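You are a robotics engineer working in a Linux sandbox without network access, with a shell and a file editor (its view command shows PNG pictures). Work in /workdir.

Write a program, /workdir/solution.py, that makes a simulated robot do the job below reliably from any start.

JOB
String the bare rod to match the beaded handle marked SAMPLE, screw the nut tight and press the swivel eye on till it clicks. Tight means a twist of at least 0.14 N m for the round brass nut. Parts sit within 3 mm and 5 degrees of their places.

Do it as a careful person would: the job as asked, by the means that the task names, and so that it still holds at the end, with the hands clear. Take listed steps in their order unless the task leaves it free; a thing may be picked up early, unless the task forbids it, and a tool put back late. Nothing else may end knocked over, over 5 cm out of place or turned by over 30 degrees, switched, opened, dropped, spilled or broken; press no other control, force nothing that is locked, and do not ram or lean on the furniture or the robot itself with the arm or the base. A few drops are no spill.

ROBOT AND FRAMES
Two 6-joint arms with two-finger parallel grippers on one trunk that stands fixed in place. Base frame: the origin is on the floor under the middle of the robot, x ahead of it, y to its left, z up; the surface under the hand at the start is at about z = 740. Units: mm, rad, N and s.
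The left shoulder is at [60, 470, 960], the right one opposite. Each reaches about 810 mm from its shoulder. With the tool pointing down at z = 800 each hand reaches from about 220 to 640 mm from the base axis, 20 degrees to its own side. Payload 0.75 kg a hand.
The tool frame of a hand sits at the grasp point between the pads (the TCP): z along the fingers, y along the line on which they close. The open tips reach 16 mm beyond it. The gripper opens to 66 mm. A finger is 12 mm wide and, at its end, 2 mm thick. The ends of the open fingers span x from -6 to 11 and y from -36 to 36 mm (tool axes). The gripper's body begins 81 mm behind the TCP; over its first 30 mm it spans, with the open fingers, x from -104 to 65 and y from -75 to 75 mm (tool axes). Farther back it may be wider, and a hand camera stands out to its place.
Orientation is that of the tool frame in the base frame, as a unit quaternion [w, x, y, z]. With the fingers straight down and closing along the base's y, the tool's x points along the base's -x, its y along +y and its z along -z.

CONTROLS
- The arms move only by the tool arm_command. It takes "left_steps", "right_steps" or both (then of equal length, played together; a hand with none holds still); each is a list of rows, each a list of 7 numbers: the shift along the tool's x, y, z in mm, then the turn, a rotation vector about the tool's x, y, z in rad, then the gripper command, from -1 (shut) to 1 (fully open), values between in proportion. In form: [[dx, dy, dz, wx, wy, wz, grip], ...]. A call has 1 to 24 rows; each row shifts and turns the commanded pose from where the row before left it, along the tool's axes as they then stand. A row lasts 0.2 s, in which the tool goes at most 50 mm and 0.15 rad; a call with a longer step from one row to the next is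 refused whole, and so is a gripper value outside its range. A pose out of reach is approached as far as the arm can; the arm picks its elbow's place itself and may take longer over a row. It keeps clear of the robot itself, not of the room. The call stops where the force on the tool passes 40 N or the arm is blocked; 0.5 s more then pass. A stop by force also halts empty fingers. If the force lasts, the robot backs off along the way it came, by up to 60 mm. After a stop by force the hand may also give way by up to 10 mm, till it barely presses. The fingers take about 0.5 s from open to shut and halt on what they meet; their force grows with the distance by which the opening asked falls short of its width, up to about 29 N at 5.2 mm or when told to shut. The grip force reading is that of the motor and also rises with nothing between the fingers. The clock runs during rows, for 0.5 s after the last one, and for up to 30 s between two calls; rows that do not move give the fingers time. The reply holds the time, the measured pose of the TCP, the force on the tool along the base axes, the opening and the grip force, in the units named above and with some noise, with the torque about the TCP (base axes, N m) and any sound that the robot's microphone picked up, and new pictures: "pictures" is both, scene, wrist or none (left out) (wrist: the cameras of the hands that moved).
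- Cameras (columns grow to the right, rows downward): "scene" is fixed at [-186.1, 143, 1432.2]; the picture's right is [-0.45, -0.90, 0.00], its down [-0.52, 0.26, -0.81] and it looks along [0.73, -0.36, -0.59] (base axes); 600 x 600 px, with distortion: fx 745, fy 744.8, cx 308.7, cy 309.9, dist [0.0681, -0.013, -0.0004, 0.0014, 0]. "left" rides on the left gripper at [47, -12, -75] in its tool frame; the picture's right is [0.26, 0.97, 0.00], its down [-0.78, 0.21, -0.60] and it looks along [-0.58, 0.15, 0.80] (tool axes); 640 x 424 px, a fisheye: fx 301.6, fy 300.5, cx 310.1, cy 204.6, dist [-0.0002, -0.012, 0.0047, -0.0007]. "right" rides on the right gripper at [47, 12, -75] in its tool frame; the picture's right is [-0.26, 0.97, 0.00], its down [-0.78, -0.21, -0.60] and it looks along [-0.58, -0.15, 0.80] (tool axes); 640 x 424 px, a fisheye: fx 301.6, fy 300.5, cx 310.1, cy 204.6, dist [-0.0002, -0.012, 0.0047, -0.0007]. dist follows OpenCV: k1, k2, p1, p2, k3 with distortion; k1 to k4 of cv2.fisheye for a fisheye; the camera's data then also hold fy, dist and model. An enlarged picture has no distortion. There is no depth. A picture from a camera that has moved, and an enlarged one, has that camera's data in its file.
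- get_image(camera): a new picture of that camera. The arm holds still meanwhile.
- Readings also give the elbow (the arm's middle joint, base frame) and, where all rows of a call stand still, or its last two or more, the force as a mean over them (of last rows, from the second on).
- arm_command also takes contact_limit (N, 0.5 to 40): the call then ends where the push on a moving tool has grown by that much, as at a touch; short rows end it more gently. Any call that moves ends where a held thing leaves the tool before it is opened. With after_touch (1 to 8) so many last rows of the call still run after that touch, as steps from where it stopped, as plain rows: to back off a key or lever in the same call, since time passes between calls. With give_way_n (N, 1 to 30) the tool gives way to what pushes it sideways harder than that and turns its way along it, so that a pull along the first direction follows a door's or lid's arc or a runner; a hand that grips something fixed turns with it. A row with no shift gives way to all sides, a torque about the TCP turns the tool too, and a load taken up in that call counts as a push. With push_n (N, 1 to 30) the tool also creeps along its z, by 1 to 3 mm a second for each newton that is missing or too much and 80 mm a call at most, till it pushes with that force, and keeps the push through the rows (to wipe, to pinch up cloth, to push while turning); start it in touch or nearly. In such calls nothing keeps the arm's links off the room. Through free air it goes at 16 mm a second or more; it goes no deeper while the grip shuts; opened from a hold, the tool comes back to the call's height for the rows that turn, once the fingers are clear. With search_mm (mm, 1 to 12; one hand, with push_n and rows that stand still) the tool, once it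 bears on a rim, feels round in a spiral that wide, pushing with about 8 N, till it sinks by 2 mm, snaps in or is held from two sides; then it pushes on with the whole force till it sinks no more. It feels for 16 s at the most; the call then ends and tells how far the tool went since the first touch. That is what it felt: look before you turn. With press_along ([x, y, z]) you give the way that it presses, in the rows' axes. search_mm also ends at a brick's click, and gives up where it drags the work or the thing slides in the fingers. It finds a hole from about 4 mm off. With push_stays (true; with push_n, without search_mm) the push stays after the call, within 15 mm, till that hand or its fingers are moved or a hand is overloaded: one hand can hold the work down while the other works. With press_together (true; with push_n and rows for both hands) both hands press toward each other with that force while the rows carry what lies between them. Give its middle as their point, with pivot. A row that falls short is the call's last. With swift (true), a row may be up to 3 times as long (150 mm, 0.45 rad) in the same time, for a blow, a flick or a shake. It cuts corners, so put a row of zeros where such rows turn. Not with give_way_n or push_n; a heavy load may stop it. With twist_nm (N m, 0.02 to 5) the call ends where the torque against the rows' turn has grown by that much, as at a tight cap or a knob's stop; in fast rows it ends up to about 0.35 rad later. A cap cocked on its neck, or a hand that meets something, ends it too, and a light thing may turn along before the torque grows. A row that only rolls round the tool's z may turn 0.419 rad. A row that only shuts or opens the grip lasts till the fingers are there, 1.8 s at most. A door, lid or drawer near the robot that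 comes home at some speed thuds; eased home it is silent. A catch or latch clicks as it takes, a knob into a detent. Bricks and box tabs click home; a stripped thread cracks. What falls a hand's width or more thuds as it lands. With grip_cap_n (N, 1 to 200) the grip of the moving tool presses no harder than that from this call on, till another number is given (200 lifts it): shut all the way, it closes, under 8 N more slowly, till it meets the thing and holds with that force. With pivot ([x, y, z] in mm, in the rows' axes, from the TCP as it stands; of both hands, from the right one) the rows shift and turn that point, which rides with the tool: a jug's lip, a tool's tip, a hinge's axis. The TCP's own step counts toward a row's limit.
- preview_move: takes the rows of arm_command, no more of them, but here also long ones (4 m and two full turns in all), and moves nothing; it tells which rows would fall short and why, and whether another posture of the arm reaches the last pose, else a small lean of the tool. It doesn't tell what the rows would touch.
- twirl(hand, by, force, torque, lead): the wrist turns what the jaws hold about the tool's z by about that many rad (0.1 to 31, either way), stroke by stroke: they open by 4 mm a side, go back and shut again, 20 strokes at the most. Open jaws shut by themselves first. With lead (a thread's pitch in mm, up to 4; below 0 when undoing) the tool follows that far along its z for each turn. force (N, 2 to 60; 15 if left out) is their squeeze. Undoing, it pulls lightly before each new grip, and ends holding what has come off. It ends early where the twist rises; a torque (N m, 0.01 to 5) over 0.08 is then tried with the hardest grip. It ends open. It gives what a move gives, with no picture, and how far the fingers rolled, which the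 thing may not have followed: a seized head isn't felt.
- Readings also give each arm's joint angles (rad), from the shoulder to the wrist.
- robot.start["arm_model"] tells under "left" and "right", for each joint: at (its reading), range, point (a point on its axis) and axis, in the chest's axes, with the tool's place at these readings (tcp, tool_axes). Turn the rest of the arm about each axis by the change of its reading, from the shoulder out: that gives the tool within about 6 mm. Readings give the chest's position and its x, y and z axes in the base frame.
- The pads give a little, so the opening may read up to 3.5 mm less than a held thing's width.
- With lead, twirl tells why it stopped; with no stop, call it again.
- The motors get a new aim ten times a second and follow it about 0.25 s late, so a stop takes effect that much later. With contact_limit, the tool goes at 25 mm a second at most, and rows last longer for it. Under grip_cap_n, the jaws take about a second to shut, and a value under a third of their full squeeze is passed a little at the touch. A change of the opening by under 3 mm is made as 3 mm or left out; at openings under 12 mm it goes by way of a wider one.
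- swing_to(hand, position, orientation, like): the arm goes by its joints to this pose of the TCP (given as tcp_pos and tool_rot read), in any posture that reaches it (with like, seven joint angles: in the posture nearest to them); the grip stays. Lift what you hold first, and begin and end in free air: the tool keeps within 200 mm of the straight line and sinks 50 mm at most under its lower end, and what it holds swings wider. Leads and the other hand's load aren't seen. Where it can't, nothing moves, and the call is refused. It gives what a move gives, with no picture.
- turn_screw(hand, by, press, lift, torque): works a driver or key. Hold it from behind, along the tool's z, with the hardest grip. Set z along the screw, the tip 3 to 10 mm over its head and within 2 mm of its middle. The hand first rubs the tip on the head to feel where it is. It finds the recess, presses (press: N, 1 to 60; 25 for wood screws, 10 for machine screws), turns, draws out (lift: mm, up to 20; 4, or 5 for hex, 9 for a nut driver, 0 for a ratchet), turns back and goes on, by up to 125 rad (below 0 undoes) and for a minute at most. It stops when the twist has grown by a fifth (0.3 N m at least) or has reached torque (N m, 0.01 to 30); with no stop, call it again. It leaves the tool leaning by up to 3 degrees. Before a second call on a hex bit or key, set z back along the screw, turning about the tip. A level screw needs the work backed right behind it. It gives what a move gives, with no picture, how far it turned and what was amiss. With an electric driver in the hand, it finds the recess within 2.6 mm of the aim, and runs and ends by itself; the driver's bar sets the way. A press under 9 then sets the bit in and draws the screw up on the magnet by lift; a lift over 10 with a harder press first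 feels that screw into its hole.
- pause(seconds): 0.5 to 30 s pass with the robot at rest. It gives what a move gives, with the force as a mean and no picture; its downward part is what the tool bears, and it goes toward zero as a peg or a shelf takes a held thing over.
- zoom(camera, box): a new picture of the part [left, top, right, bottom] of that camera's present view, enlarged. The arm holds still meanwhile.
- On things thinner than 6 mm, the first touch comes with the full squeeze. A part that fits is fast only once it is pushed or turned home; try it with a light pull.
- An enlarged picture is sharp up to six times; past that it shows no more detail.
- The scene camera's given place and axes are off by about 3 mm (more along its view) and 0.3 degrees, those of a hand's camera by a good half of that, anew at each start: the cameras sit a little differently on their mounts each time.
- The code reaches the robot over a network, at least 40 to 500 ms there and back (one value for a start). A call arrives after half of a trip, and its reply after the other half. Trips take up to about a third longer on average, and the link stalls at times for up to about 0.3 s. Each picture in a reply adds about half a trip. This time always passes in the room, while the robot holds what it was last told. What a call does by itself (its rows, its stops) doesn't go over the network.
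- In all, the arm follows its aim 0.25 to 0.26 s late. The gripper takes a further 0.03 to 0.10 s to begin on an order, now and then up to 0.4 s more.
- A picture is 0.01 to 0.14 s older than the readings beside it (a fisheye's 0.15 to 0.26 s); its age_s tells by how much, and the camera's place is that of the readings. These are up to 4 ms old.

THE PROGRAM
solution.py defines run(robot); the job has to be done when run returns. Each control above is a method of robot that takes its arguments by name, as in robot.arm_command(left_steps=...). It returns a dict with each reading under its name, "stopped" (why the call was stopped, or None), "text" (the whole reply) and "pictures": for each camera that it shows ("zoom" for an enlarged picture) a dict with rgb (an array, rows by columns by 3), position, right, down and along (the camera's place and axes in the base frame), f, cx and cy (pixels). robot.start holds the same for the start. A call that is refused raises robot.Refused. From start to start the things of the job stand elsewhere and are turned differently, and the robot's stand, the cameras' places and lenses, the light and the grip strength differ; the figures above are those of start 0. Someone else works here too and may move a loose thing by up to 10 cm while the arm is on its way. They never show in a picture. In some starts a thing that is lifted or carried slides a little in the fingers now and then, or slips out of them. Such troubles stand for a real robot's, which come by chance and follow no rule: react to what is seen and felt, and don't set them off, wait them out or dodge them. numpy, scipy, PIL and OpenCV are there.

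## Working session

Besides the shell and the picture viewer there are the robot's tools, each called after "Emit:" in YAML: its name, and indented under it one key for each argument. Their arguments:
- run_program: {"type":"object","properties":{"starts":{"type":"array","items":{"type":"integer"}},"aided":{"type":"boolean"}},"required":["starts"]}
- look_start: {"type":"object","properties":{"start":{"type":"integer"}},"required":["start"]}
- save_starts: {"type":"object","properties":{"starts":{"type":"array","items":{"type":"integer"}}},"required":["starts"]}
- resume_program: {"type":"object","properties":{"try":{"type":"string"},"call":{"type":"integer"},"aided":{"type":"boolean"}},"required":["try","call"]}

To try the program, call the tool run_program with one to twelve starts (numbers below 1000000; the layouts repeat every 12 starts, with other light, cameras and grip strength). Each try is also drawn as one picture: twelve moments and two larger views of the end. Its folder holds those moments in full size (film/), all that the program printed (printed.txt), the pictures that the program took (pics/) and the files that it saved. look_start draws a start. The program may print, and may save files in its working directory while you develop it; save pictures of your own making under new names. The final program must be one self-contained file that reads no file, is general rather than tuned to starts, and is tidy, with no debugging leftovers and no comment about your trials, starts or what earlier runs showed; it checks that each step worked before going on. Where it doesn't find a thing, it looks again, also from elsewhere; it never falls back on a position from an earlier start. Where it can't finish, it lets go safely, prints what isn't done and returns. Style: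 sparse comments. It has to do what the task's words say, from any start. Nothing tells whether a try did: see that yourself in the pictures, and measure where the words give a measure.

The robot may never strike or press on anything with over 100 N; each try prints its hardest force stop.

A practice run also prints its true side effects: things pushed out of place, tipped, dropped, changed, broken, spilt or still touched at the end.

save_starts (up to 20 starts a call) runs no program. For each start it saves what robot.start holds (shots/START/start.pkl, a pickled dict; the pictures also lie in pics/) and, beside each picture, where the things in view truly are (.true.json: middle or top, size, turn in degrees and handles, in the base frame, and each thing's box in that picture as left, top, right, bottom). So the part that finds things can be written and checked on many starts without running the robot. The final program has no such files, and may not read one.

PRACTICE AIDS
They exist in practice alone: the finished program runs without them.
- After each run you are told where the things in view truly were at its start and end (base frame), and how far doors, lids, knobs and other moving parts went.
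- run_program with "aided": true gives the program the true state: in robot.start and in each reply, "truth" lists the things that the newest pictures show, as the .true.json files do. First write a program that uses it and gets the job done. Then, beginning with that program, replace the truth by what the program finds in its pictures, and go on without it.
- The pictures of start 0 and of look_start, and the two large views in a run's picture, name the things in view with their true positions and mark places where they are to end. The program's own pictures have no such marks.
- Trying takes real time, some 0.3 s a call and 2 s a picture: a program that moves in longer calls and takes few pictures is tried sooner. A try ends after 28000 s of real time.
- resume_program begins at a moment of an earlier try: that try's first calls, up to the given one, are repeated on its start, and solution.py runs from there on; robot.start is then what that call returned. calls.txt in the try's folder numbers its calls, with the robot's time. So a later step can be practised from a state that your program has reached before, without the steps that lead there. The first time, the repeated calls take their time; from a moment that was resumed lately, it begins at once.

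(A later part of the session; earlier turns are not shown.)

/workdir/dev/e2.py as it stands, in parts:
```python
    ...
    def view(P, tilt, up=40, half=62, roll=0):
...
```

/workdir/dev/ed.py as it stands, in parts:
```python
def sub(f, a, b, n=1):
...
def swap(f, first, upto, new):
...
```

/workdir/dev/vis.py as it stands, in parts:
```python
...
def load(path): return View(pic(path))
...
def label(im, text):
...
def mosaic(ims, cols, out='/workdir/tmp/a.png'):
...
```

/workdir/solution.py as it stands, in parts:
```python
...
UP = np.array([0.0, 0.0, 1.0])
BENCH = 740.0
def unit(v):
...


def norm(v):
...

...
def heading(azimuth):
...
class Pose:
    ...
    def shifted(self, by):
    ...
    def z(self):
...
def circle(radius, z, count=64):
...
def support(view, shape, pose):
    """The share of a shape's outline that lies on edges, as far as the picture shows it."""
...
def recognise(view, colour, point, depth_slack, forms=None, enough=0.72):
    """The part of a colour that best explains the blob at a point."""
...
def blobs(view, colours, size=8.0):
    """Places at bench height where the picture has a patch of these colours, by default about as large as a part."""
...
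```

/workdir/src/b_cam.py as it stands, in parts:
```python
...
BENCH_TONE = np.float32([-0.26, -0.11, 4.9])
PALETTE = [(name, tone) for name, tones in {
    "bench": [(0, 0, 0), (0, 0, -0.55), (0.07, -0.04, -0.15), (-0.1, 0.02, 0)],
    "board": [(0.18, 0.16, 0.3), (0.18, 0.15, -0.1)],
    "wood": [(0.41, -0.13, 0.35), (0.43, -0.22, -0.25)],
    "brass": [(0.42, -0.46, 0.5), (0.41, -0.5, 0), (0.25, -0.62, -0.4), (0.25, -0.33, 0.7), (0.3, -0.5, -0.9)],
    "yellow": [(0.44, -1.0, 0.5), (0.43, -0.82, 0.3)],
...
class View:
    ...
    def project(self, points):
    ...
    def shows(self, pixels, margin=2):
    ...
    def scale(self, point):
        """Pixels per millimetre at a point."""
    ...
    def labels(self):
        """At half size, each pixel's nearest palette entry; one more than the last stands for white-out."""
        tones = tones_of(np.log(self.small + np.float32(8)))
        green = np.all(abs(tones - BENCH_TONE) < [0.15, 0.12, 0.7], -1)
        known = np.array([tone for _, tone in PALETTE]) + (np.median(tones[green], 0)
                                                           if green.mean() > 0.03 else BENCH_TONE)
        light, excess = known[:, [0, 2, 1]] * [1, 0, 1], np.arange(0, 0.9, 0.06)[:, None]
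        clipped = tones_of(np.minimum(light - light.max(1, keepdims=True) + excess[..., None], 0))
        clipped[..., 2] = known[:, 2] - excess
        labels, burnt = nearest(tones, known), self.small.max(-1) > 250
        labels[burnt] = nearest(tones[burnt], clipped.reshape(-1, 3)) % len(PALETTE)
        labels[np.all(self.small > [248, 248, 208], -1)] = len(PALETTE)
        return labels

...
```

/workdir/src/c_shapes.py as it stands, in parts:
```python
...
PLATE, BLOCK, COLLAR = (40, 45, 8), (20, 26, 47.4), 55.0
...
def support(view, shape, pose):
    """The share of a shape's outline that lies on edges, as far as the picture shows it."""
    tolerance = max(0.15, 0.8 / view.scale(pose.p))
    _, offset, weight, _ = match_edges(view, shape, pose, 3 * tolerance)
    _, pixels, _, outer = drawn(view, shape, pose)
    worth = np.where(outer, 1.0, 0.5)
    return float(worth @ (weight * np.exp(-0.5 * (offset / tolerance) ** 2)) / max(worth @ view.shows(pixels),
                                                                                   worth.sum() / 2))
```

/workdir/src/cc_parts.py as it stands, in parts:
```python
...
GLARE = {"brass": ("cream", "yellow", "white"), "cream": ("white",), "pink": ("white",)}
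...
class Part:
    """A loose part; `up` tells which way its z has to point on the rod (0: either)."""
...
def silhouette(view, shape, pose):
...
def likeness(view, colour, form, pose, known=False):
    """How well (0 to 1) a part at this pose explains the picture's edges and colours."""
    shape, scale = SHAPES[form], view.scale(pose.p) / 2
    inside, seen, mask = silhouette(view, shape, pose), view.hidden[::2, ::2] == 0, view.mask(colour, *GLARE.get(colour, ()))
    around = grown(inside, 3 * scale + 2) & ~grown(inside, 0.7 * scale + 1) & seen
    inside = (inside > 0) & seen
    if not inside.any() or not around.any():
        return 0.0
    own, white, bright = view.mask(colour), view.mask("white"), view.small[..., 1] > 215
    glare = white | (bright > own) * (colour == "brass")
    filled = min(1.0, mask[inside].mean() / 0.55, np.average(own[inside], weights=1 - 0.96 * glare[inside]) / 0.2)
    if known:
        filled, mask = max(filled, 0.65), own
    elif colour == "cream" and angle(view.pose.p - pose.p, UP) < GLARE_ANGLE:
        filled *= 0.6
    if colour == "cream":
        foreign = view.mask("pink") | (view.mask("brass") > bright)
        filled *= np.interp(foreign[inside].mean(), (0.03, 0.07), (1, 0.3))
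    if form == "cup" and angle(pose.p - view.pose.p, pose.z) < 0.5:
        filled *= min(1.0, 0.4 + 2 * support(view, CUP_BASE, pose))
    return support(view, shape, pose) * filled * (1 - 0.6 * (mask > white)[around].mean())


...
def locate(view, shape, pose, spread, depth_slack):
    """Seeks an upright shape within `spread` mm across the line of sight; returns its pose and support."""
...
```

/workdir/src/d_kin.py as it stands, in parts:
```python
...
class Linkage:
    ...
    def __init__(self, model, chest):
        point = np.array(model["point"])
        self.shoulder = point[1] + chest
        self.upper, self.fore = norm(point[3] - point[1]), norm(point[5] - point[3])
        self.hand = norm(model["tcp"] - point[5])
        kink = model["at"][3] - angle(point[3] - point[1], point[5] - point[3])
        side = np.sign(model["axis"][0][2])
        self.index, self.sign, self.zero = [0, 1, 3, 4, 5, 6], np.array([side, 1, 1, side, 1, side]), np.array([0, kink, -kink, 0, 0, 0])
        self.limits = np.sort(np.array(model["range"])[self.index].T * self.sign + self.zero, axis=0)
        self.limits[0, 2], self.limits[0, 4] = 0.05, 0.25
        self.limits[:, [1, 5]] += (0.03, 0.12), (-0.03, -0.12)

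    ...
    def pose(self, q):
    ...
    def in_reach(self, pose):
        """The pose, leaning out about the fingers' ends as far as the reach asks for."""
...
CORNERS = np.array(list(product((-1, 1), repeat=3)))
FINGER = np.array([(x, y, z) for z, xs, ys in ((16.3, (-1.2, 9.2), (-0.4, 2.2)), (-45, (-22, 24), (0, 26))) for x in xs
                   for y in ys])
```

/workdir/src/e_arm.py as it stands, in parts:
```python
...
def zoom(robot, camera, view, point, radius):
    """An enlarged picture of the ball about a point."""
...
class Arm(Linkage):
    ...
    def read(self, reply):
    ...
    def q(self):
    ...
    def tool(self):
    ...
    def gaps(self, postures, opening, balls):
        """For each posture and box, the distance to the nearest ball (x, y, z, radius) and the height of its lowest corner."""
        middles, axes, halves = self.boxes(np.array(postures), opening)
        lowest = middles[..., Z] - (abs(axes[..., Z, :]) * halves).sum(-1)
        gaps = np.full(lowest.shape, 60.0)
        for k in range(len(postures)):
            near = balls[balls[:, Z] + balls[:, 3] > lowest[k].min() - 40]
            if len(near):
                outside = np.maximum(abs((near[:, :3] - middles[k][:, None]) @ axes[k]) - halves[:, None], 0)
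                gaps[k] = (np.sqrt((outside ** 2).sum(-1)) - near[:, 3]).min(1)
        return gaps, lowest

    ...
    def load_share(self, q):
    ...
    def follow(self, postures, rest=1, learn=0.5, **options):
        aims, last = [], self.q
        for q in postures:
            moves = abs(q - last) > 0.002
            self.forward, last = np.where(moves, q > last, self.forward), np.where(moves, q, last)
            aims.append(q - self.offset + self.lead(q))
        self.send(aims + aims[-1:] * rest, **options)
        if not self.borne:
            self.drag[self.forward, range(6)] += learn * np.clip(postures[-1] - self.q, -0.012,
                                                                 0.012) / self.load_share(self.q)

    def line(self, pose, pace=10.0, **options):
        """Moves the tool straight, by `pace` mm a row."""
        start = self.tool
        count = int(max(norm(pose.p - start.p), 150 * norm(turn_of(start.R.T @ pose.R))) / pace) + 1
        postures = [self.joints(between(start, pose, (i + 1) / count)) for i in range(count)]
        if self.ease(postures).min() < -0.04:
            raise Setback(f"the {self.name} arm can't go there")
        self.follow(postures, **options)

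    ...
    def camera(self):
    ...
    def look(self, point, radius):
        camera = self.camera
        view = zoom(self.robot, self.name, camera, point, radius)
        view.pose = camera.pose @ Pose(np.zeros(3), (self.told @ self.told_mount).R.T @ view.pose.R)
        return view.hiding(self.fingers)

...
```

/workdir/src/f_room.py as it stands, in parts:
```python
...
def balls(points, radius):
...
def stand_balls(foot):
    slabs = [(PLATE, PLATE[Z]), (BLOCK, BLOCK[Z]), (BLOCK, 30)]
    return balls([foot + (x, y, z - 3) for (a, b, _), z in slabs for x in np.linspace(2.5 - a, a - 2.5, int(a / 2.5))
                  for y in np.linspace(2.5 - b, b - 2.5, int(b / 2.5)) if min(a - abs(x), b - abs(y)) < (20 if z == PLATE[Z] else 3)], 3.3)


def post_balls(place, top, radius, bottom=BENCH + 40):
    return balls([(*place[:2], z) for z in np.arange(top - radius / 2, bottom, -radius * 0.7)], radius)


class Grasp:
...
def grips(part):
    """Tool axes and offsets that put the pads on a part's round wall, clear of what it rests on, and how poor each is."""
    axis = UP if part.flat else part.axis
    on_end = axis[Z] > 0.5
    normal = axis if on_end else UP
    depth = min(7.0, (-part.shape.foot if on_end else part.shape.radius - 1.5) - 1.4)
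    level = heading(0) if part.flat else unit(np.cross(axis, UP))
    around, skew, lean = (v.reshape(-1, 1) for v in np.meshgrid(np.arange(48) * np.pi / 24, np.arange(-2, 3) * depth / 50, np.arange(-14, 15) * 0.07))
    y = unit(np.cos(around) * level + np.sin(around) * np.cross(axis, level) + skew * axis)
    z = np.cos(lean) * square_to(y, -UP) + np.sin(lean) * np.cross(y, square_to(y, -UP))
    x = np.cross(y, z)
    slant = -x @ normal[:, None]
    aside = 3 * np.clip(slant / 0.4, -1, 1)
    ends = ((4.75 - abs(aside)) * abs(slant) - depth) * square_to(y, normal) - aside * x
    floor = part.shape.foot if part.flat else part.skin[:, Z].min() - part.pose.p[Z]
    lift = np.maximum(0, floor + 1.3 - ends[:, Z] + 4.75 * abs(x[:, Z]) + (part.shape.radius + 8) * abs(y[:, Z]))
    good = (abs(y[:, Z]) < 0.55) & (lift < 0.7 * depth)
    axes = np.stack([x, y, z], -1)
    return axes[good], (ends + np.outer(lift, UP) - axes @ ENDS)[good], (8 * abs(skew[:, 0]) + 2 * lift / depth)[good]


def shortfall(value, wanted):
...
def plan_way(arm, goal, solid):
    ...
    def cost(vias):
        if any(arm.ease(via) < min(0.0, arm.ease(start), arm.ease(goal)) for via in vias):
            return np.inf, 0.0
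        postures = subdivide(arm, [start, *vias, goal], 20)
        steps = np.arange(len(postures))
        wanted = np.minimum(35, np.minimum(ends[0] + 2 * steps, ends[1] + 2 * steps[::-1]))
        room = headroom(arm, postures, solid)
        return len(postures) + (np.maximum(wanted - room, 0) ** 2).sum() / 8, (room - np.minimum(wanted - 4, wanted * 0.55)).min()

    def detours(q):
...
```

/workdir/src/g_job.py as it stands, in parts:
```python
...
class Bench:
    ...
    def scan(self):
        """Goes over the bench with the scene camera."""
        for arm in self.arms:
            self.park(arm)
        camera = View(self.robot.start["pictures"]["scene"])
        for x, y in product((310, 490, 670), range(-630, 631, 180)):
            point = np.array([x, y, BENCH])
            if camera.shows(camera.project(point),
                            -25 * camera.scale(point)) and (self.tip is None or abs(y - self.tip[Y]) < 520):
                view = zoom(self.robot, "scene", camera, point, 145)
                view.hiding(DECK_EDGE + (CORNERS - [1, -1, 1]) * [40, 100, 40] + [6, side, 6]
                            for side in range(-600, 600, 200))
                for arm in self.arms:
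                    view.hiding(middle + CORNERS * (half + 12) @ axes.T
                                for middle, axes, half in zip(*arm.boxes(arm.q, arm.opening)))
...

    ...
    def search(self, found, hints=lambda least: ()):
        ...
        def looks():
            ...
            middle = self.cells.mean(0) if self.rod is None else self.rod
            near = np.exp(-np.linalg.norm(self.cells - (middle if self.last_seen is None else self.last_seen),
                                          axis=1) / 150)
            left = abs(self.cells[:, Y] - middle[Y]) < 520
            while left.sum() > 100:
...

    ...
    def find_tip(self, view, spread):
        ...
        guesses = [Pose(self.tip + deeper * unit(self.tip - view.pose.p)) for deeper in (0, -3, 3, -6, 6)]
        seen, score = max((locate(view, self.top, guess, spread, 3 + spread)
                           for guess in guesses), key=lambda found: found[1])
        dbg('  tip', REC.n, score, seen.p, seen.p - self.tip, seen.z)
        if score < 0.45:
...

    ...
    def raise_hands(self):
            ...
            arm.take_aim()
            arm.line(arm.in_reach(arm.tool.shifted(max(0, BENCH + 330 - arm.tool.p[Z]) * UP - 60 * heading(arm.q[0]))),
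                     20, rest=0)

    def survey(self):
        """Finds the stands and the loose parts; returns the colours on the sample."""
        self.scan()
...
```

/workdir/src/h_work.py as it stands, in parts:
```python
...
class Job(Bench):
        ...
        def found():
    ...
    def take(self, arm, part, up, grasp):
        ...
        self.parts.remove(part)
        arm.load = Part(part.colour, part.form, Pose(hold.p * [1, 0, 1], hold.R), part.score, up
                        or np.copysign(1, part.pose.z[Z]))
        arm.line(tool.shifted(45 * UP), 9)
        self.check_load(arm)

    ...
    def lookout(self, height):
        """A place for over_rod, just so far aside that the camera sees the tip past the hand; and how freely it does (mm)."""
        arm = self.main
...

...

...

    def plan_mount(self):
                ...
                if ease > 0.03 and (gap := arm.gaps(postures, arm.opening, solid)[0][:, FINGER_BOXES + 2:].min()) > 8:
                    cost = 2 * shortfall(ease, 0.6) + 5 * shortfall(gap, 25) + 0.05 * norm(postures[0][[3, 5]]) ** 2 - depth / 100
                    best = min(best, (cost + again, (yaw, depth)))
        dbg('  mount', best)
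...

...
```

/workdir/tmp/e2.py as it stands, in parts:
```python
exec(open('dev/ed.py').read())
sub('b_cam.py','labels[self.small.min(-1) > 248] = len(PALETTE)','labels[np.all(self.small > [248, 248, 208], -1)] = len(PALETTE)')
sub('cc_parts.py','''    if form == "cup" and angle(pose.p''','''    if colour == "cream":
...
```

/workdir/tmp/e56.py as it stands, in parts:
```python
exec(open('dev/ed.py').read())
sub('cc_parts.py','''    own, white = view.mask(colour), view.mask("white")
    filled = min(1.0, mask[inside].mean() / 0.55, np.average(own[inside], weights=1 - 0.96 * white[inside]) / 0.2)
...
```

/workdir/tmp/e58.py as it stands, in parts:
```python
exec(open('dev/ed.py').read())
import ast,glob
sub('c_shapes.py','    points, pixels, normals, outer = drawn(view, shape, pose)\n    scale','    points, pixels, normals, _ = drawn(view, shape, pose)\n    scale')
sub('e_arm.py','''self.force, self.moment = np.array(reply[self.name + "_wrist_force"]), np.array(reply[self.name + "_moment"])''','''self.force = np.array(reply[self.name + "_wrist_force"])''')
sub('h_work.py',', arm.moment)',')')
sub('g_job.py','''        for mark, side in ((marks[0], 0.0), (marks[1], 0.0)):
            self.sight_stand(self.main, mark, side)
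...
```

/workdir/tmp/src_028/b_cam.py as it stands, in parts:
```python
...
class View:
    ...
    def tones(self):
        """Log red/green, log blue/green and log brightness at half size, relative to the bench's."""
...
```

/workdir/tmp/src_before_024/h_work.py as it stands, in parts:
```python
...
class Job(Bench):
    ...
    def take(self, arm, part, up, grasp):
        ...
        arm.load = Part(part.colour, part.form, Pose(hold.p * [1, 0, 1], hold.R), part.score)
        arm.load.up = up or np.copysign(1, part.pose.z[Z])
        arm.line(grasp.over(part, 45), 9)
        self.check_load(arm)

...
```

```bash
cd /workdir && cat > tmp/e59.py <<'EOF'
exec(open('dev/ed.py').read())
swap('b_cam.py','        known = np.array([tone for _, tone in PALETTE]) + (','        light, excess','''        bench = np.median(tones[green], 0) if green.mean() > 0.03 else BENCH_TONE
        known = np.array([tone for _, tone in PALETTE]) + bench
''')
swap('c_shapes.py','    return float(worth @ (weight * np.exp','\n\n\n','''    met = weight * np.exp(-0.5 * (offset / tolerance) ** 2)
    return float(worth @ met / max(worth @ view.shows(pixels), worth.sum() / 2))''')
sub('cc_parts.py','''    inside, seen, mask = silhouette(view, shape, pose), view.hidden[::2, ::2] == 0, view.mask(colour, *GLARE.get(colour, ()))
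''','''    inside, seen = silhouette(view, shape, pose), view.hidden[::2, ::2] == 0
    mask = view.mask(colour, *GLARE.get(colour, ()))
''')
swap('d_kin.py','        self.index, self.sign, self.zero =','        self.limits = np.sort','''        self.index = [0, 1, 3, 4, 5, 6]
        self.sign, self.zero = np.array([side, 1, 1, side, 1, side]), np.array([0, kink, -kink, 0, 0, 0])
''')
sub('d_kin.py','(0, 26))) for x in xs\n                   for y in ys])','(0, 26)))\n                   for x in xs for y in ys])')
swap('e_arm.py','            self.drag[self.forward, range(6)] += learn','\n    def line(','''            miss = np.clip(postures[-1] - self.q, -0.012, 0.012)
            self.drag[self.forward, range(6)] += learn * miss / self.load_share(self.q)
''')
sub('e_arm.py','the distance to the nearest ball (x, y, z, radius) and the height of its lowest corner.','the gap to the nearest ball (x, y, z, radius) and the lowest corner\'s height.')
swap('f_room.py','    return balls([foot + (x, y, z - 3)','\n\n\ndef post_balls','''    return balls([foot + (x, y, z - 3) for (a, b, _), z in slabs
                  for x in np.linspace(2.5 - a, a - 2.5, int(a / 2.5))
                  for y in np.linspace(2.5 - b, b - 2.5, int(b / 2.5))
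                  if min(a - abs(x), b - abs(y)) < (20 if z == PLATE[Z] else 3)], 3.3)''')
swap('f_room.py','    around, skew, lean = (v.reshape','    y = unit(np.cos(around)','''    grid = np.meshgrid(np.arange(48) * np.pi / 24, np.arange(-2, 3) * depth / 50, np.arange(-14, 15) * 0.07)
    around, skew, lean = (v.reshape(-1, 1) for v in grid)
''')
sub('f_room.py','''        return len(postures) + (np.maximum(wanted - room, 0) ** 2).sum() / 8, (room - np.minimum(wanted - 4, wanted * 0.55)).min()
''','''        spare = (room - np.minimum(wanted - 4, wanted * 0.55)).min()
        return len(postures) + (np.maximum(wanted - room, 0) ** 2).sum() / 8, spare
''')
swap('g_job.py','            if camera.shows(camera.project(point),','                view = zoom(','''            near = self.tip is None or abs(y - self.tip[Y]) < 520
            if near and camera.shows(camera.project(point), -25 * camera.scale(point)):
''')
swap('g_job.py','            near = np.exp(-np.linalg.norm(self.cells - (middle','            left = abs(','''            likeliest = middle if self.last_seen is None else self.last_seen
            near = np.exp(-np.linalg.norm(self.cells - likeliest, axis=1) / 150)
''')
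swap('g_job.py','        seen, score = max((locate(view, self.top','        dbg(\'  tip\'','''        fits = [locate(view, self.top, guess, spread, 3 + spread) for guess in guesses]
        seen, score = max(fits, key=lambda found: found[1])
''')
swap('g_job.py','            arm.line(arm.in_reach(arm.tool.shifted(max(0, BENCH + 330','\n    def survey','''            way = max(0, BENCH + 330 - arm.tool.p[Z]) * UP - 60 * heading(arm.q[0])
            arm.line(arm.in_reach(arm.tool.shifted(way)), 20, rest=0)
''')
swap('h_work.py','        arm.load = Part(part.colour, part.form, Pose(hold.p','        arm.line(tool.shifted(45','''        up = up or np.copysign(1, part.pose.z[Z])
        arm.load = Part(part.colour, part.form, Pose(hold.p * [1, 0, 1], hold.R), part.score, up)
''')
sub('h_work.py','"""A place for over_rod, just so far aside that the camera sees the tip past the hand; and how freely it does (mm)."""','"""A place for over_rod from which the camera sees the tip past the hand, and by how many mm it does."""')
sub('h_work.py','''                    cost = 2 * shortfall(ease, 0.6) + 5 * shortfall(gap, 25) + 0.05 * norm(postures[0][[3, 5]]) ** 2 - depth / 100
                    best = min(best, (cost + again, (yaw, depth)))''','''                    cost = 2 * shortfall(ease, 0.6) + 5 * shortfall(gap, 25) + 0.05 * norm(postures[0][[3, 5]]) ** 2
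                    best = min(best, (cost - depth / 100 + again, (yaw, depth)))''')
EOF
grep -q likeliest\ = src/g_job.py || python3 tmp/e59.py; python3 dev/final.py && python3 -c "
import solution" && rm -rf tmp/src_034 && cp -r src tmp/src_034; head -5 runs/033_start71/calls.txt | cut -c1-250; grep -i "torque\|snap" runs/033_start71/calls.txt | cut -c1-250 | tail -4
```

```text
unused in outline {'eye'}
never read {'__matmul__', '__str__', '__call__', 'run'}
1978 lines; over 120: 13 over 135: 0
1 0.8 s swing_to
2 2.0 s arm_command
3 2.8 s swing_to
4 4.4 s arm_command
5 6.8 s arm_command
```

Emit:
run_program:
  starts: [72,73,74,75,76,77,78,79,80,81,82,83]

```text
start 72: the program ran to its end; ended at 816 s after 328 calls; force stops 0; side effects: none; picture: runs/034_start72/film.png
truly, at the start (base frame, mm): brass end cup middle [644.0, -267.0, 746.0], turned -97.0 degrees; brown bead middle [392.0, -328.0, 749.0], turned 155.0 degrees; cream spacer middle [551.0, -338.0, 744.0], turned 40.0 degrees; black bead middle [630.0, -212.0, 749.0], turned 133.0 degrees; teal spacer middle [294.0, -385.0, 744.0], turned -106.0 degrees; long red bead middle [591.0, -464.0, 763.0], turned -78.0 degrees; teal spacer middle [259.0, -187.0, 744.0], turned -104.0 degrees; black bead middle [536.0, -635.0, 749.0], turned -150.0 degrees; cream spacer middle [516.0, -129.0, 752.0], turned -31.0 degrees; brown bead middle [444.0, -400.0, 757.0], turned -37.0 degrees; brass end cup middle [455.0, -525.0, 754.0], turned 90.0 degrees; round brass nut middle [574.0, -259.0, 744.0], turned -22.0 degrees; swivel eye middle [573.0, 78.0, 746.0], turned 134.0 degrees; letter e type block middle [445.0, 143.0, 764.0], turned -90.0 degrees; letter m type block middle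 [445.0, 195.0, 764.0], turned -90.0 degrees; bare handle rod middle [465.0, -270.0, 860.0], turned -90.0 degrees
truly, at the end (base frame, mm): brass end cup middle [465.0, -270.0, 801.0], turned -145.0 degrees; brown bead middle [465.0, -270.0, 816.0], turned 178.0 degrees; cream spacer middle [551.0, -338.0, 744.0], turned 40.0 degrees; black bead middle [630.0, -212.0, 749.0], turned 133.0 degrees; teal spacer middle [465.0, -270.0, 855.0], turned -51.0 degrees; long red bead middle [466.0, -270.0, 874.0], turned -81.0 degrees; teal spacer middle [259.0, -187.0, 744.0], turned -104.0 degrees; black bead middle [465.0, -270.0, 842.0], turned -84.0 degrees; cream spacer middle [465.0, -270.0, 829.0], turned -16.0 degrees; brown bead middle [444.0, -400.0, 757.0], turned -37.0 degrees; brass end cup middle [455.0, -525.0, 754.0], turned 90.0 degrees; round brass nut middle [574.0, -259.0, 744.0], turned -22.0 degrees; swivel eye middle [573.0, 78.0, 746.0], turned 134.0 degrees; blue clamp frame middle [415.0, 450.0, 756.0], turned -90.0 degrees; frame rest middle [415.0, 450.0, 747.0], turned -90.0 degrees; type holder middle [553.0, 450.0, 758.0], turned -90.0 degrees
Not done: string the rod, tighten the nut, press the eye on (no teal spacer was found).

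start 73: the program ran to its end; ended at 1056 s after 590 calls; force stops 0; side effects: none; picture: runs/034_start73/film.png
truly, at the start (base frame, mm): brass end cup middle [283.0, 138.0, 746.0], turned 96.0 degrees; brown bead middle [533.0, -166.0, 749.0], turned 23.0 degrees; cream spacer middle [303.0, 80.0, 744.0], turned -96.0 degrees; black bead middle [559.0, -70.0, 749.0], turned -55.0 degrees; teal spacer middle [439.0, -155.0, 744.0], turned -41.0 degrees; long red bead middle [584.0, 72.0, 763.0], turned 175.0 degrees; teal spacer middle [517.0, 134.0, 752.0], turned 145.0 degrees; black bead middle [370.0, -233.0, 757.0], turned 0.0 degrees; cream spacer middle [357.0, 81.0, 744.0], turned -58.0 degrees; brown bead middle [365.0, -100.0, 749.0], turned -101.0 degrees; brass end cup middle [395.0, -352.0, 754.0], turned 91.0 degrees; round brass nut middle [498.0, -418.0, 744.0], turned -89.0 degrees; swivel eye middle [408.0, -12.0, 746.0], turned 95.0 degrees; bare handle rod middle [465.0, -70.0, 860.0], turned -90.0 degrees; pink spacer middle [454.0, -291.0, 752.0], turned 91.0 degrees; bead board middle [454.0, -291.0, 744.0], turned -89.0 degrees
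truly, at the end (base frame, mm): brass end cup middle [465.0, -70.0, 801.0], turned 48.0 degrees; brown bead middle [465.0, -70.0, 932.0], turned 3.0 degrees; cream spacer middle [465.0, -70.0, 919.0], turned -128.0 degrees; black bead middle [465.0, -70.0, 906.0], turned -63.0 degrees; teal spacer middle [465.0, -70.0, 855.0], turned -107.0 degrees; long red bead middle [465.0, -70.0, 874.0], turned 41.0 degrees; teal spacer middle [465.0, -70.0, 893.0], turned 33.0 degrees; black bead middle [465.0, -70.0, 842.0], turned -70.0 degrees; cream spacer middle [465.0, -70.0, 829.0], turned -109.0 degrees; brown bead middle [465.0, -70.0, 816.0], turned -179.0 degrees; brass end cup middle [465.0, -70.0, 947.0], turned -123.0 degrees; round brass nut middle [465.0, -70.0, 957.0], turned -37.0 degrees; swivel eye middle [465.0, -70.0, 983.0], turned 90.0 degrees; blue clamp frame middle [415.0, 650.0, 756.0], turned -90.0 degrees; frame rest middle [415.0, 650.0, 747.0], turned -90.0 degrees; letter a type block middle [445.0, 447.0, 764.0], turned -90.0 degrees

start 74: the program ran to its end; ended at 912 s after 514 calls; force stops 0; side effects: none; picture: runs/034_start74/film.png
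truly, at the start (base frame, mm): brass end cup middle [343.0, 77.0, 746.0], turned 125.0 degrees; brown bead middle [280.0, -179.0, 749.0], turned -138.0 degrees; cream spacer middle [599.0, -13.0, 752.0], turned 162.0 degrees; black bead middle [342.0, -168.0, 749.0], turned -20.0 degrees; teal spacer middle [553.0, -36.0, 750.0], turned 98.0 degrees; long red bead middle [477.0, -74.0, 755.0], turned -153.0 degrees; teal spacer middle [649.0, -118.0, 744.0], turned 97.0 degrees; black bead middle [730.0, -302.0, 749.0], turned 12.0 degrees; cream spacer middle [391.0, -213.0, 744.0], turned 14.0 degrees; brown bead middle [402.0, 155.0, 749.0], turned 11.0 degrees; brass end cup middle [456.0, -440.0, 754.0], turned 89.0 degrees; round brass nut middle [600.0, -165.0, 744.0], turned -104.0 degrees; swivel eye middle [466.0, -219.0, 749.0], turned 165.0 degrees; bare handle rod middle [465.0, -170.0, 860.0], turned -90.0 degrees; yellow bead middle [486.0, 7.0, 757.0], turned 83.0 degrees; letter e type block middle [445.0, 243.0, 764.0], turned -90.0 degrees
truly, at the end (base frame, mm): brass end cup middle [464.0, -170.0, 801.0], turned 96.0 degrees; brown bead middle [465.0, -170.0, 816.0], turned 157.0 degrees; cream spacer middle [465.0, -170.0, 919.0], turned -139.0 degrees; black bead middle [465.0, -170.0, 842.0], turned -43.0 degrees; teal spacer middle [465.0, -170.0, 893.0], turned -77.0 degrees; long red bead middle [465.0, -170.0, 874.0], turned -161.0 degrees; teal spacer middle [465.0, -170.0, 855.0], turned 49.0 degrees; black bead middle [465.0, -170.0, 906.0], turned 49.0 degrees; cream spacer middle [465.0, -170.0, 829.0], turned -89.0 degrees; brown bead middle [465.0, -170.0, 932.0], turned -61.0 degrees; brass end cup middle [465.0, -170.0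, 947.0], turned 121.0 degrees; round brass nut middle [465.0, -170.0, 957.0], turned -175.0 degrees; swivel eye middle [465.0, -170.0, 983.0], turned 56.0 degrees; blue clamp frame middle [415.0, 550.0, 756.0], turned -90.0 degrees; frame rest middle [415.0, 550.0, 747.0], turned -90.0 degrees; type holder middle [553.0, 550.0, 758.0], turned -90.0 degrees

start 75: the program ran to its end; ended at 1110 s after 588 calls; force stops 0; side effects: none; picture: runs/034_start75/film.png
truly, at the start (base frame, mm): brass end cup middle [309.0, 0.0, 750.0], turned -15.0 degrees; brown bead middle [543.0, -201.0, 749.0], turned -6.0 degrees; cream spacer middle [451.0, -50.0, 752.0], turned 100.0 degrees; black bead middle [592.0, -85.0, 749.0], turned 4.0 degrees; teal spacer middle [354.0, -477.0, 744.0], turned -9.0 degrees; long red bead middle [530.0, -429.0, 763.0], turned 63.0 degrees; teal spacer middle [391.0, -202.0, 744.0], turned -71.0 degrees; black bead middle [344.0, -265.0, 749.0], turned -117.0 degrees; cream spacer middle [680.0, -408.0, 744.0], turned 48.0 degrees; brown bead middle [675.0, -150.0, 749.0], turned 76.0 degrees; brass end cup middle [455.0, -425.0, 754.0], turned 90.0 degrees; round brass nut middle [488.0, -506.0, 744.0], turned 12.0 degrees; swivel eye middle [345.0, 163.0, 746.0], turned -15.0 degrees; bare handle rod middle [465.0, -170.0, 860.0], turned -90.0 degrees; yellow bead middle [356.0, -61.0, 757.0], turned 100.0 degrees; bead board middle [405.0, 8.0, 744.0], turned -80.0 degrees
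truly, at the end (base frame, mm): brass end cup middle [465.0, -170.0, 801.0], turned 143.0 degrees; brown bead middle [465.0, -170.0, 816.0], turned 0.0 degrees; cream spacer middle [465.0, -170.0, 829.0], turned 82.0 degrees; black bead middle [466.0, -170.0, 906.0], turned 80.0 degrees; teal spacer middle [465.0, -170.0, 855.0], turned 81.0 degrees; long red bead middle [465.0, -170.0, 874.0], turned 125.0 degrees; teal spacer middle [465.0, -170.0, 893.0], turned -133.0 degrees; black bead middle [465.0, -170.0, 842.0], turned -177.0 degrees; cream spacer middle [465.0, -170.0, 919.0], turned 88.0 degrees; brown bead middle [466.0, -170.0, 932.0], turned 141.0 degrees; brass end cup middle [465.0, -170.0, 947.0], turned 159.0 degrees; round brass nut middle [465.0, -170.0, 957.0], turned 34.0 degrees; swivel eye middle [465.0, -170.0, 983.0], turned 178.0 degrees; blue clamp frame middle [415.0, 550.0, 756.0], turned -90.0 degrees; frame rest middle [415.0, 550.0, 747.0], turned -90.0 degrees; type holder middle [553.0, 550.0, 758.0], turned -90.0 degrees

start 76: the program ran to its end; ended at 1298 s after 685 calls; force stops 0; side effects: none; picture: runs/034_start76/film.png
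truly, at the start (base frame, mm): brass end cup middle [572.0, 72.0, 754.0], turned 160.0 degrees; brown bead middle [548.0, -139.0, 749.0], turned 154.0 degrees; cream spacer middle [561.0, 233.0, 750.0], turned -105.0 degrees; black bead middle [414.0, -41.0, 752.0], turned -86.0 degrees; teal spacer middle [597.0, -57.0, 744.0], turned 138.0 degrees; long red bead middle [681.0, -280.0, 755.0], turned -70.0 degrees; teal spacer middle [420.0, 269.0, 744.0], turned 158.0 degrees; cream spacer middle [498.0, 8.0, 744.0], turned 87.0 degrees; brown bead middle [636.0, 131.0, 749.0], turned -96.0 degrees; brass end cup middle [455.0, -325.0, 754.0], turned 90.0 degrees; round brass nut middle [298.0, -131.0, 744.0], turned 38.0 degrees; swivel eye middle [252.0, 68.0, 746.0], turned 103.0 degrees; bare handle rod middle [465.0, -70.0, 860.0], turned -90.0 degrees; yellow bead middle [441.0, 77.0, 757.0], turned 91.0 degrees; bead board middle [500.0, 138.0, 744.0], turned -89.0 degrees; letter e type block middle [445.0, 343.0, 764.0], turned -90.0 degrees
truly, at the end (base frame, mm): brass end cup middle [465.0, -69.0, 801.0], turned 100.0 degrees; brown bead middle [465.0, -70.0, 816.0], turned 151.0 degrees; cream spacer middle [465.0, -70.0, 919.0], turned 74.0 degrees; black bead middle [465.0, -70.0, 906.0], turned -78.0 degrees; teal spacer middle [465.0, -70.0, 855.0], turned 108.0 degrees; long red bead middle [465.0, -70.0, 874.0], turned -56.0 degrees; teal spacer middle [465.0, -70.0, 893.0], turned 72.0 degrees; black bead middle [465.0, -70.0, 842.0], turned -120.0 degrees; cream spacer middle [465.0, -70.0, 829.0], turned 14.0 degrees; brown bead middle [465.0, -69.0, 932.0], turned 148.0 degrees; brass end cup middle [465.0, -69.0, 947.0], turned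 45.0 degrees; round brass nut middle [465.0, -70.0, 957.0], turned -78.0 degrees; swivel eye middle [465.0, -70.0, 983.0], turned 58.0 degrees; blue clamp frame middle [415.0, 650.0, 756.0], turned -90.0 degrees; frame rest middle [415.0, 650.0, 747.0], turned -90.0 degrees; letter a type block middle [445.0, 447.0, 764.0], turned -90.0 degrees

start 77: the program ran to its end; ended at 883 s after 471 calls; force stops 0; side effects: none; picture: runs/034_start77/film.png
truly, at the start (base frame, mm): brass end cup middle [550.0, -27.0, 754.0], turned -160.0 degrees; brown bead middle [572.0, -237.0, 749.0], turned 175.0 degrees; cream spacer middle [572.0, -333.0, 744.0], turned -179.0 degrees; black bead middle [682.0, -195.0, 749.0], turned 81.0 degrees; teal spacer middle [294.0, -385.0, 744.0], turned -86.0 degrees; long red bead middle [308.0, -491.0, 755.0], turned 32.0 degrees; teal spacer middle [458.0, -52.0, 752.0], turned -109.0 degrees; black bead middle [570.0, -601.0, 753.0], turned 32.0 degrees; cream spacer middle [663.0, -459.0, 744.0], turned -44.0 degrees; brown bead middle [349.0, -194.0, 749.0], turned -149.0 degrees; brass end cup middle [451.0, -570.0, 754.0], turned 94.0 degrees; round brass nut middle [403.0, -328.0, 744.0], turned -80.0 degrees; swivel eye middle [361.0, 23.0, 746.0], turned -96.0 degrees; letter e type block middle [445.0, 143.0, 764.0], turned -90.0 degrees; letter m type block middle [445.0, 195.0, 764.0], turned -90.0 degrees; letter d type block middle [505.0, 143.0, 764.0], turned -90.0 degrees
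truly, at the end (base frame, mm): brass end cup middle [465.0, -270.0, 801.0], turned -119.0 degrees; brown bead middle [465.0, -270.0, 932.0], turned 69.0 degrees; cream spacer middle [465.0, -270.0, 919.0], turned 167.0 degrees; black bead middle [465.0, -270.0, 906.0], turned 96.0 degrees; teal spacer middle [465.0, -270.0, 855.0], turned -7.0 degrees; long red bead middle [465.0, -270.0, 874.0], turned 0.0 degrees; teal spacer middle [465.0, -270.0, 893.0], turned -145.0 degrees; black bead middle [465.0, -270.0, 842.0], turned -179.0 degrees; cream spacer middle [465.0, -270.0, 829.0], turned -72.0 degrees; brown bead middle [465.0, -270.0, 816.0], turned -171.0 degrees; brass end cup middle [465.0, -270.0, 947.0], turned 117.0 degrees; round brass nut middle [465.0, -270.0, 957.0], turned -101.0 degrees; swivel eye middle [465.0, -270.0, 983.0], turned -167.0 degrees; blue clamp frame middle [415.0, 450.0, 756.0], turned -90.0 degrees; frame rest middle [415.0, 450.0, 747.0], turned -90.0 degrees; pink spacer middle [507.0, -506.0, 752.0], turned 94.0 degrees

start 78: the program ran to its end; ended at 1230 s after 640 calls; force stops 0; side effects: none; picture: runs/034_start78/film.png
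truly, at the start (base frame, mm): brass end cup middle [578.0, 161.0, 754.0], turned -4.0 degrees; brown bead middle [517.0, -210.0, 757.0], turned 16.0 degrees; cream spacer middle [549.0, -139.0, 744.0], turned -34.0 degrees; black bead middle [284.0, 132.0, 749.0], turned -126.0 degrees; teal spacer middle [486.0, -375.0, 752.0], turned -96.0 degrees; long red bead middle [334.0, 42.0, 755.0], turned 11.0 degrees; teal spacer middle [499.0, 233.0, 750.0], turned -101.0 degrees; black bead middle [628.0, -290.0, 749.0], turned 110.0 degrees; cream spacer middle [589.0, -61.0, 744.0], turned 162.0 degrees; brown bead middle [482.0, -151.0, 749.0], turned 176.0 degrees; brass end cup middle [398.0, -344.0, 754.0], turned 85.0 degrees; round brass nut middle [393.0, -102.0, 744.0], turned 109.0 degrees; swivel eye middle [312.0, -18.0, 746.0], turned -152.0 degrees; bare handle rod middle [465.0, -70.0, 860.0], turned -90.0 degrees; yellow bead middle [460.0, 84.0, 757.0], turned 79.0 degrees; finished sample handle middle [650.0, -155.0, 875.0], turned -90.0 degrees
truly, at the end (base frame, mm): brass end cup middle [465.0, -70.0, 801.0], turned -125.0 degrees; brown bead middle [465.0, -70.0, 816.0], turned -36.0 degrees; cream spacer middle [465.0, -70.0, 829.0], turned -33.0 degrees; black bead middle [465.0, -70.0, 906.0], turned -144.0 degrees; teal spacer middle [465.0, -70.0, 855.0], turned -121.0 degrees; long red bead middle [465.0, -70.0, 874.0], turned 1.0 degrees; teal spacer middle [465.0, -70.0, 893.0], turned -16.0 degrees; black bead middle [465.0, -70.0, 842.0], turned 148.0 degrees; cream spacer middle [465.0, -70.0, 919.0], turned 150.0 degrees; brown bead middle [465.0, -70.0, 932.0], turned 155.0 degrees; brass end cup middle [465.0, -70.0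, 947.0], turned -131.0 degrees; round brass nut middle [465.0, -70.0, 957.0], turned -167.0 degrees; swivel eye middle [465.0, -70.0, 983.0], turned -172.0 degrees; blue clamp frame middle [415.0, 650.0, 756.0], turned -90.0 degrees; frame rest middle [415.0, 650.0, 747.0], turned -90.0 degrees; letter a type block middle [445.0, 447.0, 764.0], turned -90.0 degrees

start 79: the program ran to its end; ended at 1270 s after 577 calls; force stops 0; side effects: none; picture: runs/034_start79/film.png
truly, at the start (base frame, mm): brass end cup middle [379.0, 47.0, 746.0], turned -176.0 degrees; brown bead middle [526.0, -205.0, 749.0], turned 107.0 degrees; cream spacer middle [614.0, -424.0, 744.0], turned 14.0 degrees; black bead middle [573.0, -173.0, 753.0], turned 59.0 degrees; teal spacer middle [424.0, -370.0, 744.0], turned 9.0 degrees; long red bead middle [550.0, -345.0, 755.0], turned 116.0 degrees; teal spacer middle [606.0, -243.0, 744.0], turned -177.0 degrees; black bead middle [544.0, -279.0, 749.0], turned 106.0 degrees; cream spacer middle [357.0, -276.0, 744.0], turned -104.0 degrees; brown bead middle [644.0, -113.0, 749.0], turned -6.0 degrees; brass end cup middle [409.0, -583.0, 754.0], turned 93.0 degrees; round brass nut middle [482.0, -366.0, 744.0], turned 152.0 degrees; swivel eye middle [548.0, 76.0, 746.0], turned 158.0 degrees; bare handle rod middle [465.0, -270.0, 860.0], turned -90.0 degrees; letter e type block middle [445.0, 143.0, 764.0], turned -90.0 degrees; letter m type block middle [445.0, 195.0, 764.0], turned -90.0 degrees
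truly, at the end (base frame, mm): brass end cup middle [465.0, -270.0, 801.0], turned 125.0 degrees; brown bead middle [465.0, -270.0, 816.0], turned 121.0 degrees; cream spacer middle [465.0, -269.0, 919.0], turned 51.0 degrees; black bead middle [465.0, -270.0, 906.0], turned -125.0 degrees; teal spacer middle [465.0, -270.0, 893.0], turned 36.0 degrees; long red bead middle [465.0, -270.0, 874.0], turned -169.0 degrees; teal spacer middle [465.0, -270.0, 855.0], turned 141.0 degrees; black bead middle [465.0, -270.0, 842.0], turned 79.0 degrees; cream spacer middle [465.0, -270.0, 829.0], turned 110.0 degrees; brown bead middle [465.0, -269.0, 932.0], turned 44.0 degrees; brass end cup middle [465.0, -269.0, 947.0], turned 134.0 degrees; round brass nut middle [465.0, -270.0, 957.0], turned -123.0 degrees; swivel eye middle [465.0, -270.0, 983.0], turned 56.0 degrees; blue clamp frame middle [415.0, 450.0, 756.0], turned -90.0 degrees; pink spacer middle [466.0, -520.0, 752.0], turned 93.0 degrees; bead board middle [466.0, -520.0, 744.0], turned -87.0 degrees

start 80: the program ran to its end; ended at 1286 s after 620 calls; force stops 0; side effects: none; picture: runs/034_start80/film.png
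truly, at the start (base frame, mm): brass end cup middle [554.0, 157.0, 746.0], turned -76.0 degrees; brown bead middle [588.0, -386.0, 757.0], turned -138.0 degrees; cream spacer middle [552.0, 20.0, 752.0], turned 73.0 degrees; black bead middle [635.0, -200.0, 752.0], turned 99.0 degrees; teal spacer middle [645.0, -428.0, 744.0], turned -48.0 degrees; long red bead middle [316.0, -427.0, 755.0], turned 9.0 degrees; teal spacer middle [609.0, -56.0, 744.0], turned -91.0 degrees; black bead middle [364.0, -327.0, 749.0], turned -90.0 degrees; cream spacer middle [720.0, -323.0, 744.0], turned 131.0 degrees; brown bead middle [483.0, -54.0, 757.0], turned 125.0 degrees; brass end cup middle [455.0, -425.0, 754.0], turned 90.0 degrees; round brass nut middle [601.0, -282.0, 752.0], turned 107.0 degrees; swivel eye middle [475.0, -220.0, 750.0], turned -29.0 degrees; bare handle rod middle [465.0, -170.0, 860.0], turned -90.0 degrees; finished sample handle middle [650.0, -255.0, 875.0], turned -90.0 degrees; pink spacer middle [515.0, -365.0, 752.0], turned 90.0 degrees
truly, at the end (base frame, mm): brass end cup middle [465.0, -170.0, 801.0], turned -162.0 degrees; brown bead middle [465.0, -170.0, 816.0], turned -112.0 degrees; cream spacer middle [465.0, -170.0, 919.0], turned 112.0 degrees; black bead middle [465.0, -170.0, 906.0], turned -36.0 degrees; teal spacer middle [465.0, -170.0, 855.0], turned -20.0 degrees; long red bead middle [465.0, -170.0, 874.0], turned -63.0 degrees; teal spacer middle [465.0, -170.0, 893.0], turned -79.0 degrees; black bead middle [465.0, -170.0, 842.0], turned -160.0 degrees; cream spacer middle [465.0, -170.0, 829.0], turned 85.0 degrees; brown bead middle [465.0, -170.0, 932.0], turned 111.0 degrees; brass end cup middle [465.0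, -170.0, 947.0], turned 96.0 degrees; round brass nut middle [465.0, -170.0, 957.0], turned 108.0 degrees; swivel eye middle [465.0, -170.0, 983.0], turned -143.0 degrees; blue clamp frame middle [415.0, 550.0, 756.0], turned -90.0 degrees; frame rest middle [415.0, 550.0, 747.0], turned -90.0 degrees; type holder middle [553.0, 550.0, 758.0], turned -90.0 degrees

start 81: the program ran to its end; ended at 947 s after 540 calls; force stops 0; side effects: none; picture: runs/034_start81/film.png
truly, at the start (base frame, mm): brass end cup middle [596.0, 126.0, 746.0], turned 145.0 degrees; brown bead middle [318.0, -259.0, 749.0], turned -100.0 degrees; cream spacer middle [510.0, -231.0, 749.0], turned -89.0 degrees; black bead middle [364.0, -233.0, 749.0], turned -98.0 degrees; teal spacer middle [573.0, -567.0, 744.0], turned -107.0 degrees; long red bead middle [540.0, -10.0, 763.0], turned -174.0 degrees; teal spacer middle [341.0, 81.0, 744.0], turned -129.0 degrees; black bead middle [616.0, -504.0, 753.0], turned -116.0 degrees; cream spacer middle [342.0, -172.0, 744.0], turned -20.0 degrees; brown bead middle [691.0, -173.0, 749.0], turned -82.0 degrees; brass end cup middle [461.0, -475.0, 754.0], turned 91.0 degrees; round brass nut middle [318.0, -420.0, 744.0], turned 136.0 degrees; swivel eye middle [601.0, -177.0, 746.0], turned -2.0 degrees; bare handle rod middle [465.0, -220.0, 860.0], turned -90.0 degrees; letter e type block middle [445.0, 193.0, 764.0], turned -90.0 degrees; letter m type block middle [445.0, 245.0, 764.0], turned -90.0 degrees
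truly, at the end (base frame, mm): brass end cup middle [465.0, -220.0, 801.0], turned 74.0 degrees; brown bead middle [465.0, -220.0, 816.0], turned -151.0 degrees; cream spacer middle [465.0, -220.0, 919.0], turned -78.0 degrees; black bead middle [465.0, -220.0, 842.0], turned -40.0 degrees; teal spacer middle [465.0, -220.0, 855.0], turned -64.0 degrees; long red bead middle [465.0, -220.0, 874.0], turned 130.0 degrees; teal spacer middle [465.0, -220.0, 893.0], turned 173.0 degrees; black bead middle [465.0, -220.0, 906.0], turned -111.0 degrees; cream spacer middle [465.0, -220.0, 829.0], turned -34.0 degrees; brown bead middle [465.0, -220.0, 932.0], turned -44.0 degrees; brass end cup middle [465.0, -220.0, 947.0], turned 120.0 degrees; round brass nut middle [465.0, -220.0, 957.0], turned -162.0 degrees; swivel eye middle [465.0, -220.0, 983.0], turned -171.0 degrees; blue clamp frame middle [415.0, 500.0, 756.0], turned -90.0 degrees; frame rest middle [415.0, 500.0, 747.0], turned -90.0 degrees; type holder middle [553.0, 500.0, 758.0], turned -90.0 degrees

start 82: the program ran to its end; ended at 960 s after 558 calls; force stops 0; side effects: none; picture: runs/034_start82/film.png
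truly, at the start (base frame, mm): brass end cup middle [254.0, -28.0, 746.0], turned 43.0 degrees; brown bead middle [718.0, -404.0, 749.0], turned 34.0 degrees; cream spacer middle [358.0, -109.0, 744.0], turned -9.0 degrees; black bead middle [420.0, 173.0, 749.0], turned 163.0 degrees; teal spacer middle [399.0, -509.0, 744.0], turned 104.0 degrees; long red bead middle [547.0, -133.0, 755.0], turned 91.0 degrees; teal spacer middle [361.0, -191.0, 744.0], turned 179.0 degrees; black bead middle [595.0, -263.0, 749.0], turned 139.0 degrees; cream spacer middle [427.0, -243.0, 752.0], turned 26.0 degrees; brown bead middle [358.0, 94.0, 749.0], turned 152.0 degrees; brass end cup middle [349.0, -361.0, 754.0], turned 86.0 degrees; round brass nut middle [375.0, -37.0, 744.0], turned -125.0 degrees; swivel eye middle [650.0, -91.0, 746.0], turned 175.0 degrees; bare handle rod middle [465.0, -170.0, 860.0], turned -90.0 degrees; letter e type block middle [445.0, 243.0, 764.0], turned -90.0 degrees; yellow bead middle [455.0, -35.0, 757.0], turned 90.0 degrees
truly, at the end (base frame, mm): brass end cup middle [464.0, -170.0, 801.0], turned -2.0 degrees; brown bead middle [465.0, -170.0, 932.0], turned 90.0 degrees; cream spacer middle [465.0, -170.0, 919.0], turned -43.0 degrees; black bead middle [465.0, -171.0, 842.0], turned 111.0 degrees; teal spacer middle [465.0, -170.0, 855.0], turned -125.0 degrees; long red bead middle [465.0, -171.0, 874.0], turned -56.0 degrees; teal spacer middle [465.0, -171.0, 893.0], turned 145.0 degrees; black bead middle [465.0, -171.0, 906.0], turned 60.0 degrees; cream spacer middle [465.0, -170.0, 829.0], turned 72.0 degrees; brown bead middle [465.0, -170.0, 816.0], turned 96.0 degrees; brass end cup middle [465.0, -170.0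, 947.0], turned -173.0 degrees; round brass nut middle [465.0, -170.0, 957.0], turned -166.0 degrees; swivel eye middle [465.0, -170.0, 983.0], turned -180.0 degrees; blue clamp frame middle [415.0, 550.0, 756.0], turned -90.0 degrees; frame rest middle [415.0, 550.0, 747.0], turned -90.0 degrees; type holder middle [553.0, 550.0, 758.0], turned -90.0 degrees

start 83: the program ran to its end; ended at 1015 s after 477 calls; force stops 0; side effects: none; picture: runs/034_start83/film.png
truly, at the start (base frame, mm): brass end cup middle [357.0, 85.0, 746.0], turned -94.0 degrees; brown bead middle [278.0, -401.0, 749.0], turned -117.0 degrees; cream spacer middle [541.0, -269.0, 744.0], turned -62.0 degrees; black bead middle [482.0, -322.0, 753.0], turned -70.0 degrees; teal spacer middle [598.0, -266.0, 744.0], turned 35.0 degrees; long red bead middle [502.0, -130.0, 763.0], turned 69.0 degrees; teal spacer middle [364.0, 20.0, 752.0], turned -152.0 degrees; black bead middle [553.0, -345.0, 749.0], turned 144.0 degrees; cream spacer middle [555.0, -625.0, 744.0], turned 142.0 degrees; brown bead middle [657.0, -172.0, 749.0], turned -156.0 degrees; brass end cup middle [475.0, -546.0, 754.0], turned 87.0 degrees; round brass nut middle [534.0, -217.0, 744.0], turned -60.0 degrees; swivel eye middle [653.0, -229.0, 746.0], turned 98.0 degrees; bare handle rod middle [465.0, -270.0, 860.0], turned -90.0 degrees; finished sample handle middle [650.0, -355.0, 875.0], turned -90.0 degrees; pink spacer middle [539.0, -490.0, 752.0], turned 87.0 degrees
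truly, at the end (base frame, mm): brass end cup middle [464.0, -270.0, 801.0], turned -113.0 degrees; brown bead middle [465.0, -270.0, 816.0], turned -41.0 degrees; cream spacer middle [465.0, -271.0, 919.0], turned -105.0 degrees; black bead middle [465.0, -270.0, 906.0], turned 9.0 degrees; teal spacer middle [465.0, -270.0, 855.0], turned -23.0 degrees; long red bead middle [465.0, -271.0, 874.0], turned 58.0 degrees; teal spacer middle [465.0, -271.0, 893.0], turned 173.0 degrees; black bead middle [465.0, -271.0, 842.0], turned 145.0 degrees; cream spacer middle [465.0, -271.0, 829.0], turned 175.0 degrees; brown bead middle [465.0, -271.0, 932.0], turned -78.0 degrees; brass end cup middle [465.0, -271.0, 947.0], turned 126.0 degrees; round brass nut middle [465.0, -270.0, 957.0], turned 123.0 degrees; swivel eye middle [465.0, -270.0, 983.0], turned 48.0 degrees; blue clamp frame middle [415.0, 450.0, 756.0], turned -90.0 degrees; frame rest middle [415.0, 450.0, 747.0], turned -90.0 degrees; type board middle [505.0, 705.0, 744.0], turned -90.0 degrees
```

```bash
cd /workdir; cp solution.py tmp/final_034.py; cat > tmp/t60.py <<'EOF'
exec(open('dev/vis.py').read())
col={'bench':(0,90,0),'board':(90,110,160),'wood':(200,160,110),'brass':(200,160,0),'yellow':(255,255,0),'brown':(120,60,0),'red':(255,0,0),'black':(0,0,0),'cream':(255,255,255),'teal':(0,200,200),'pink':(255,130,200),'white':(150,255,150)}
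d='runs/034_start72'; a=[];b=[]; p0=np.array([259,-187,744.])
for f in sorted(glob.glob(d+'/pics/*.png')):
    v=load(f)
    if '/000_' in f or not v.shows(v.project(p0),-10*v.scale(p0)) or (p0-v.pose.p)@v.pose.z<0: continue
    ps=[recognise(v,'teal',p,25) for p in blobs(v,['teal']) if norm(p-p0)<70]
    print(f[-13:],v.pose.p.round(),[(round(float(p.score),2),p.pose.p.round(),round(support(v,p.shape,p.pose),2)) for p in ps])
    im=v.rgb.copy(); cv2.circle(im,tuple(map(int,v.project(p0))),int(40*v.scale(p0)),(255,0,255),2)
    a.append(label(cv2.resize(im,(260,260),interpolation=cv2.INTER_AREA),f[-13:]))
    b.append(cv2.resize(sum(v.mask(c)[...,None]*np.uint8(k) for c,k in col.items()),(260,260),interpolation=0))
mosaic(a[:5]+b[:5],len(a[:5]))
EOF
OMP_NUM_THREADS=1 timeout 400 python3 tmp/t60.py
```

```text
/008_zoom.png [-171.  347. 1146.] []
/010_zoom.png [-171.  347. 1146.] []
/011_zoom.png [-171.  347. 1146.] []
/017_zoom.png [-171.  347. 1146.] []
/172_zoom.png [ 223. -148. 1113.] []
/183_zoom.png [ 255. -330. 1114.] [(0.52, array([ 253., -189.,  744.]), 0.75)]
/215_zoom.png [ 368. -296. 1115.] [(0.27, array([ 257., -196.,  750.]), 0.29)]
/309_zoom.png [ 252. -169. 1115.] []
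/353_zoom.png [ 265. -308. 1113.] []
```

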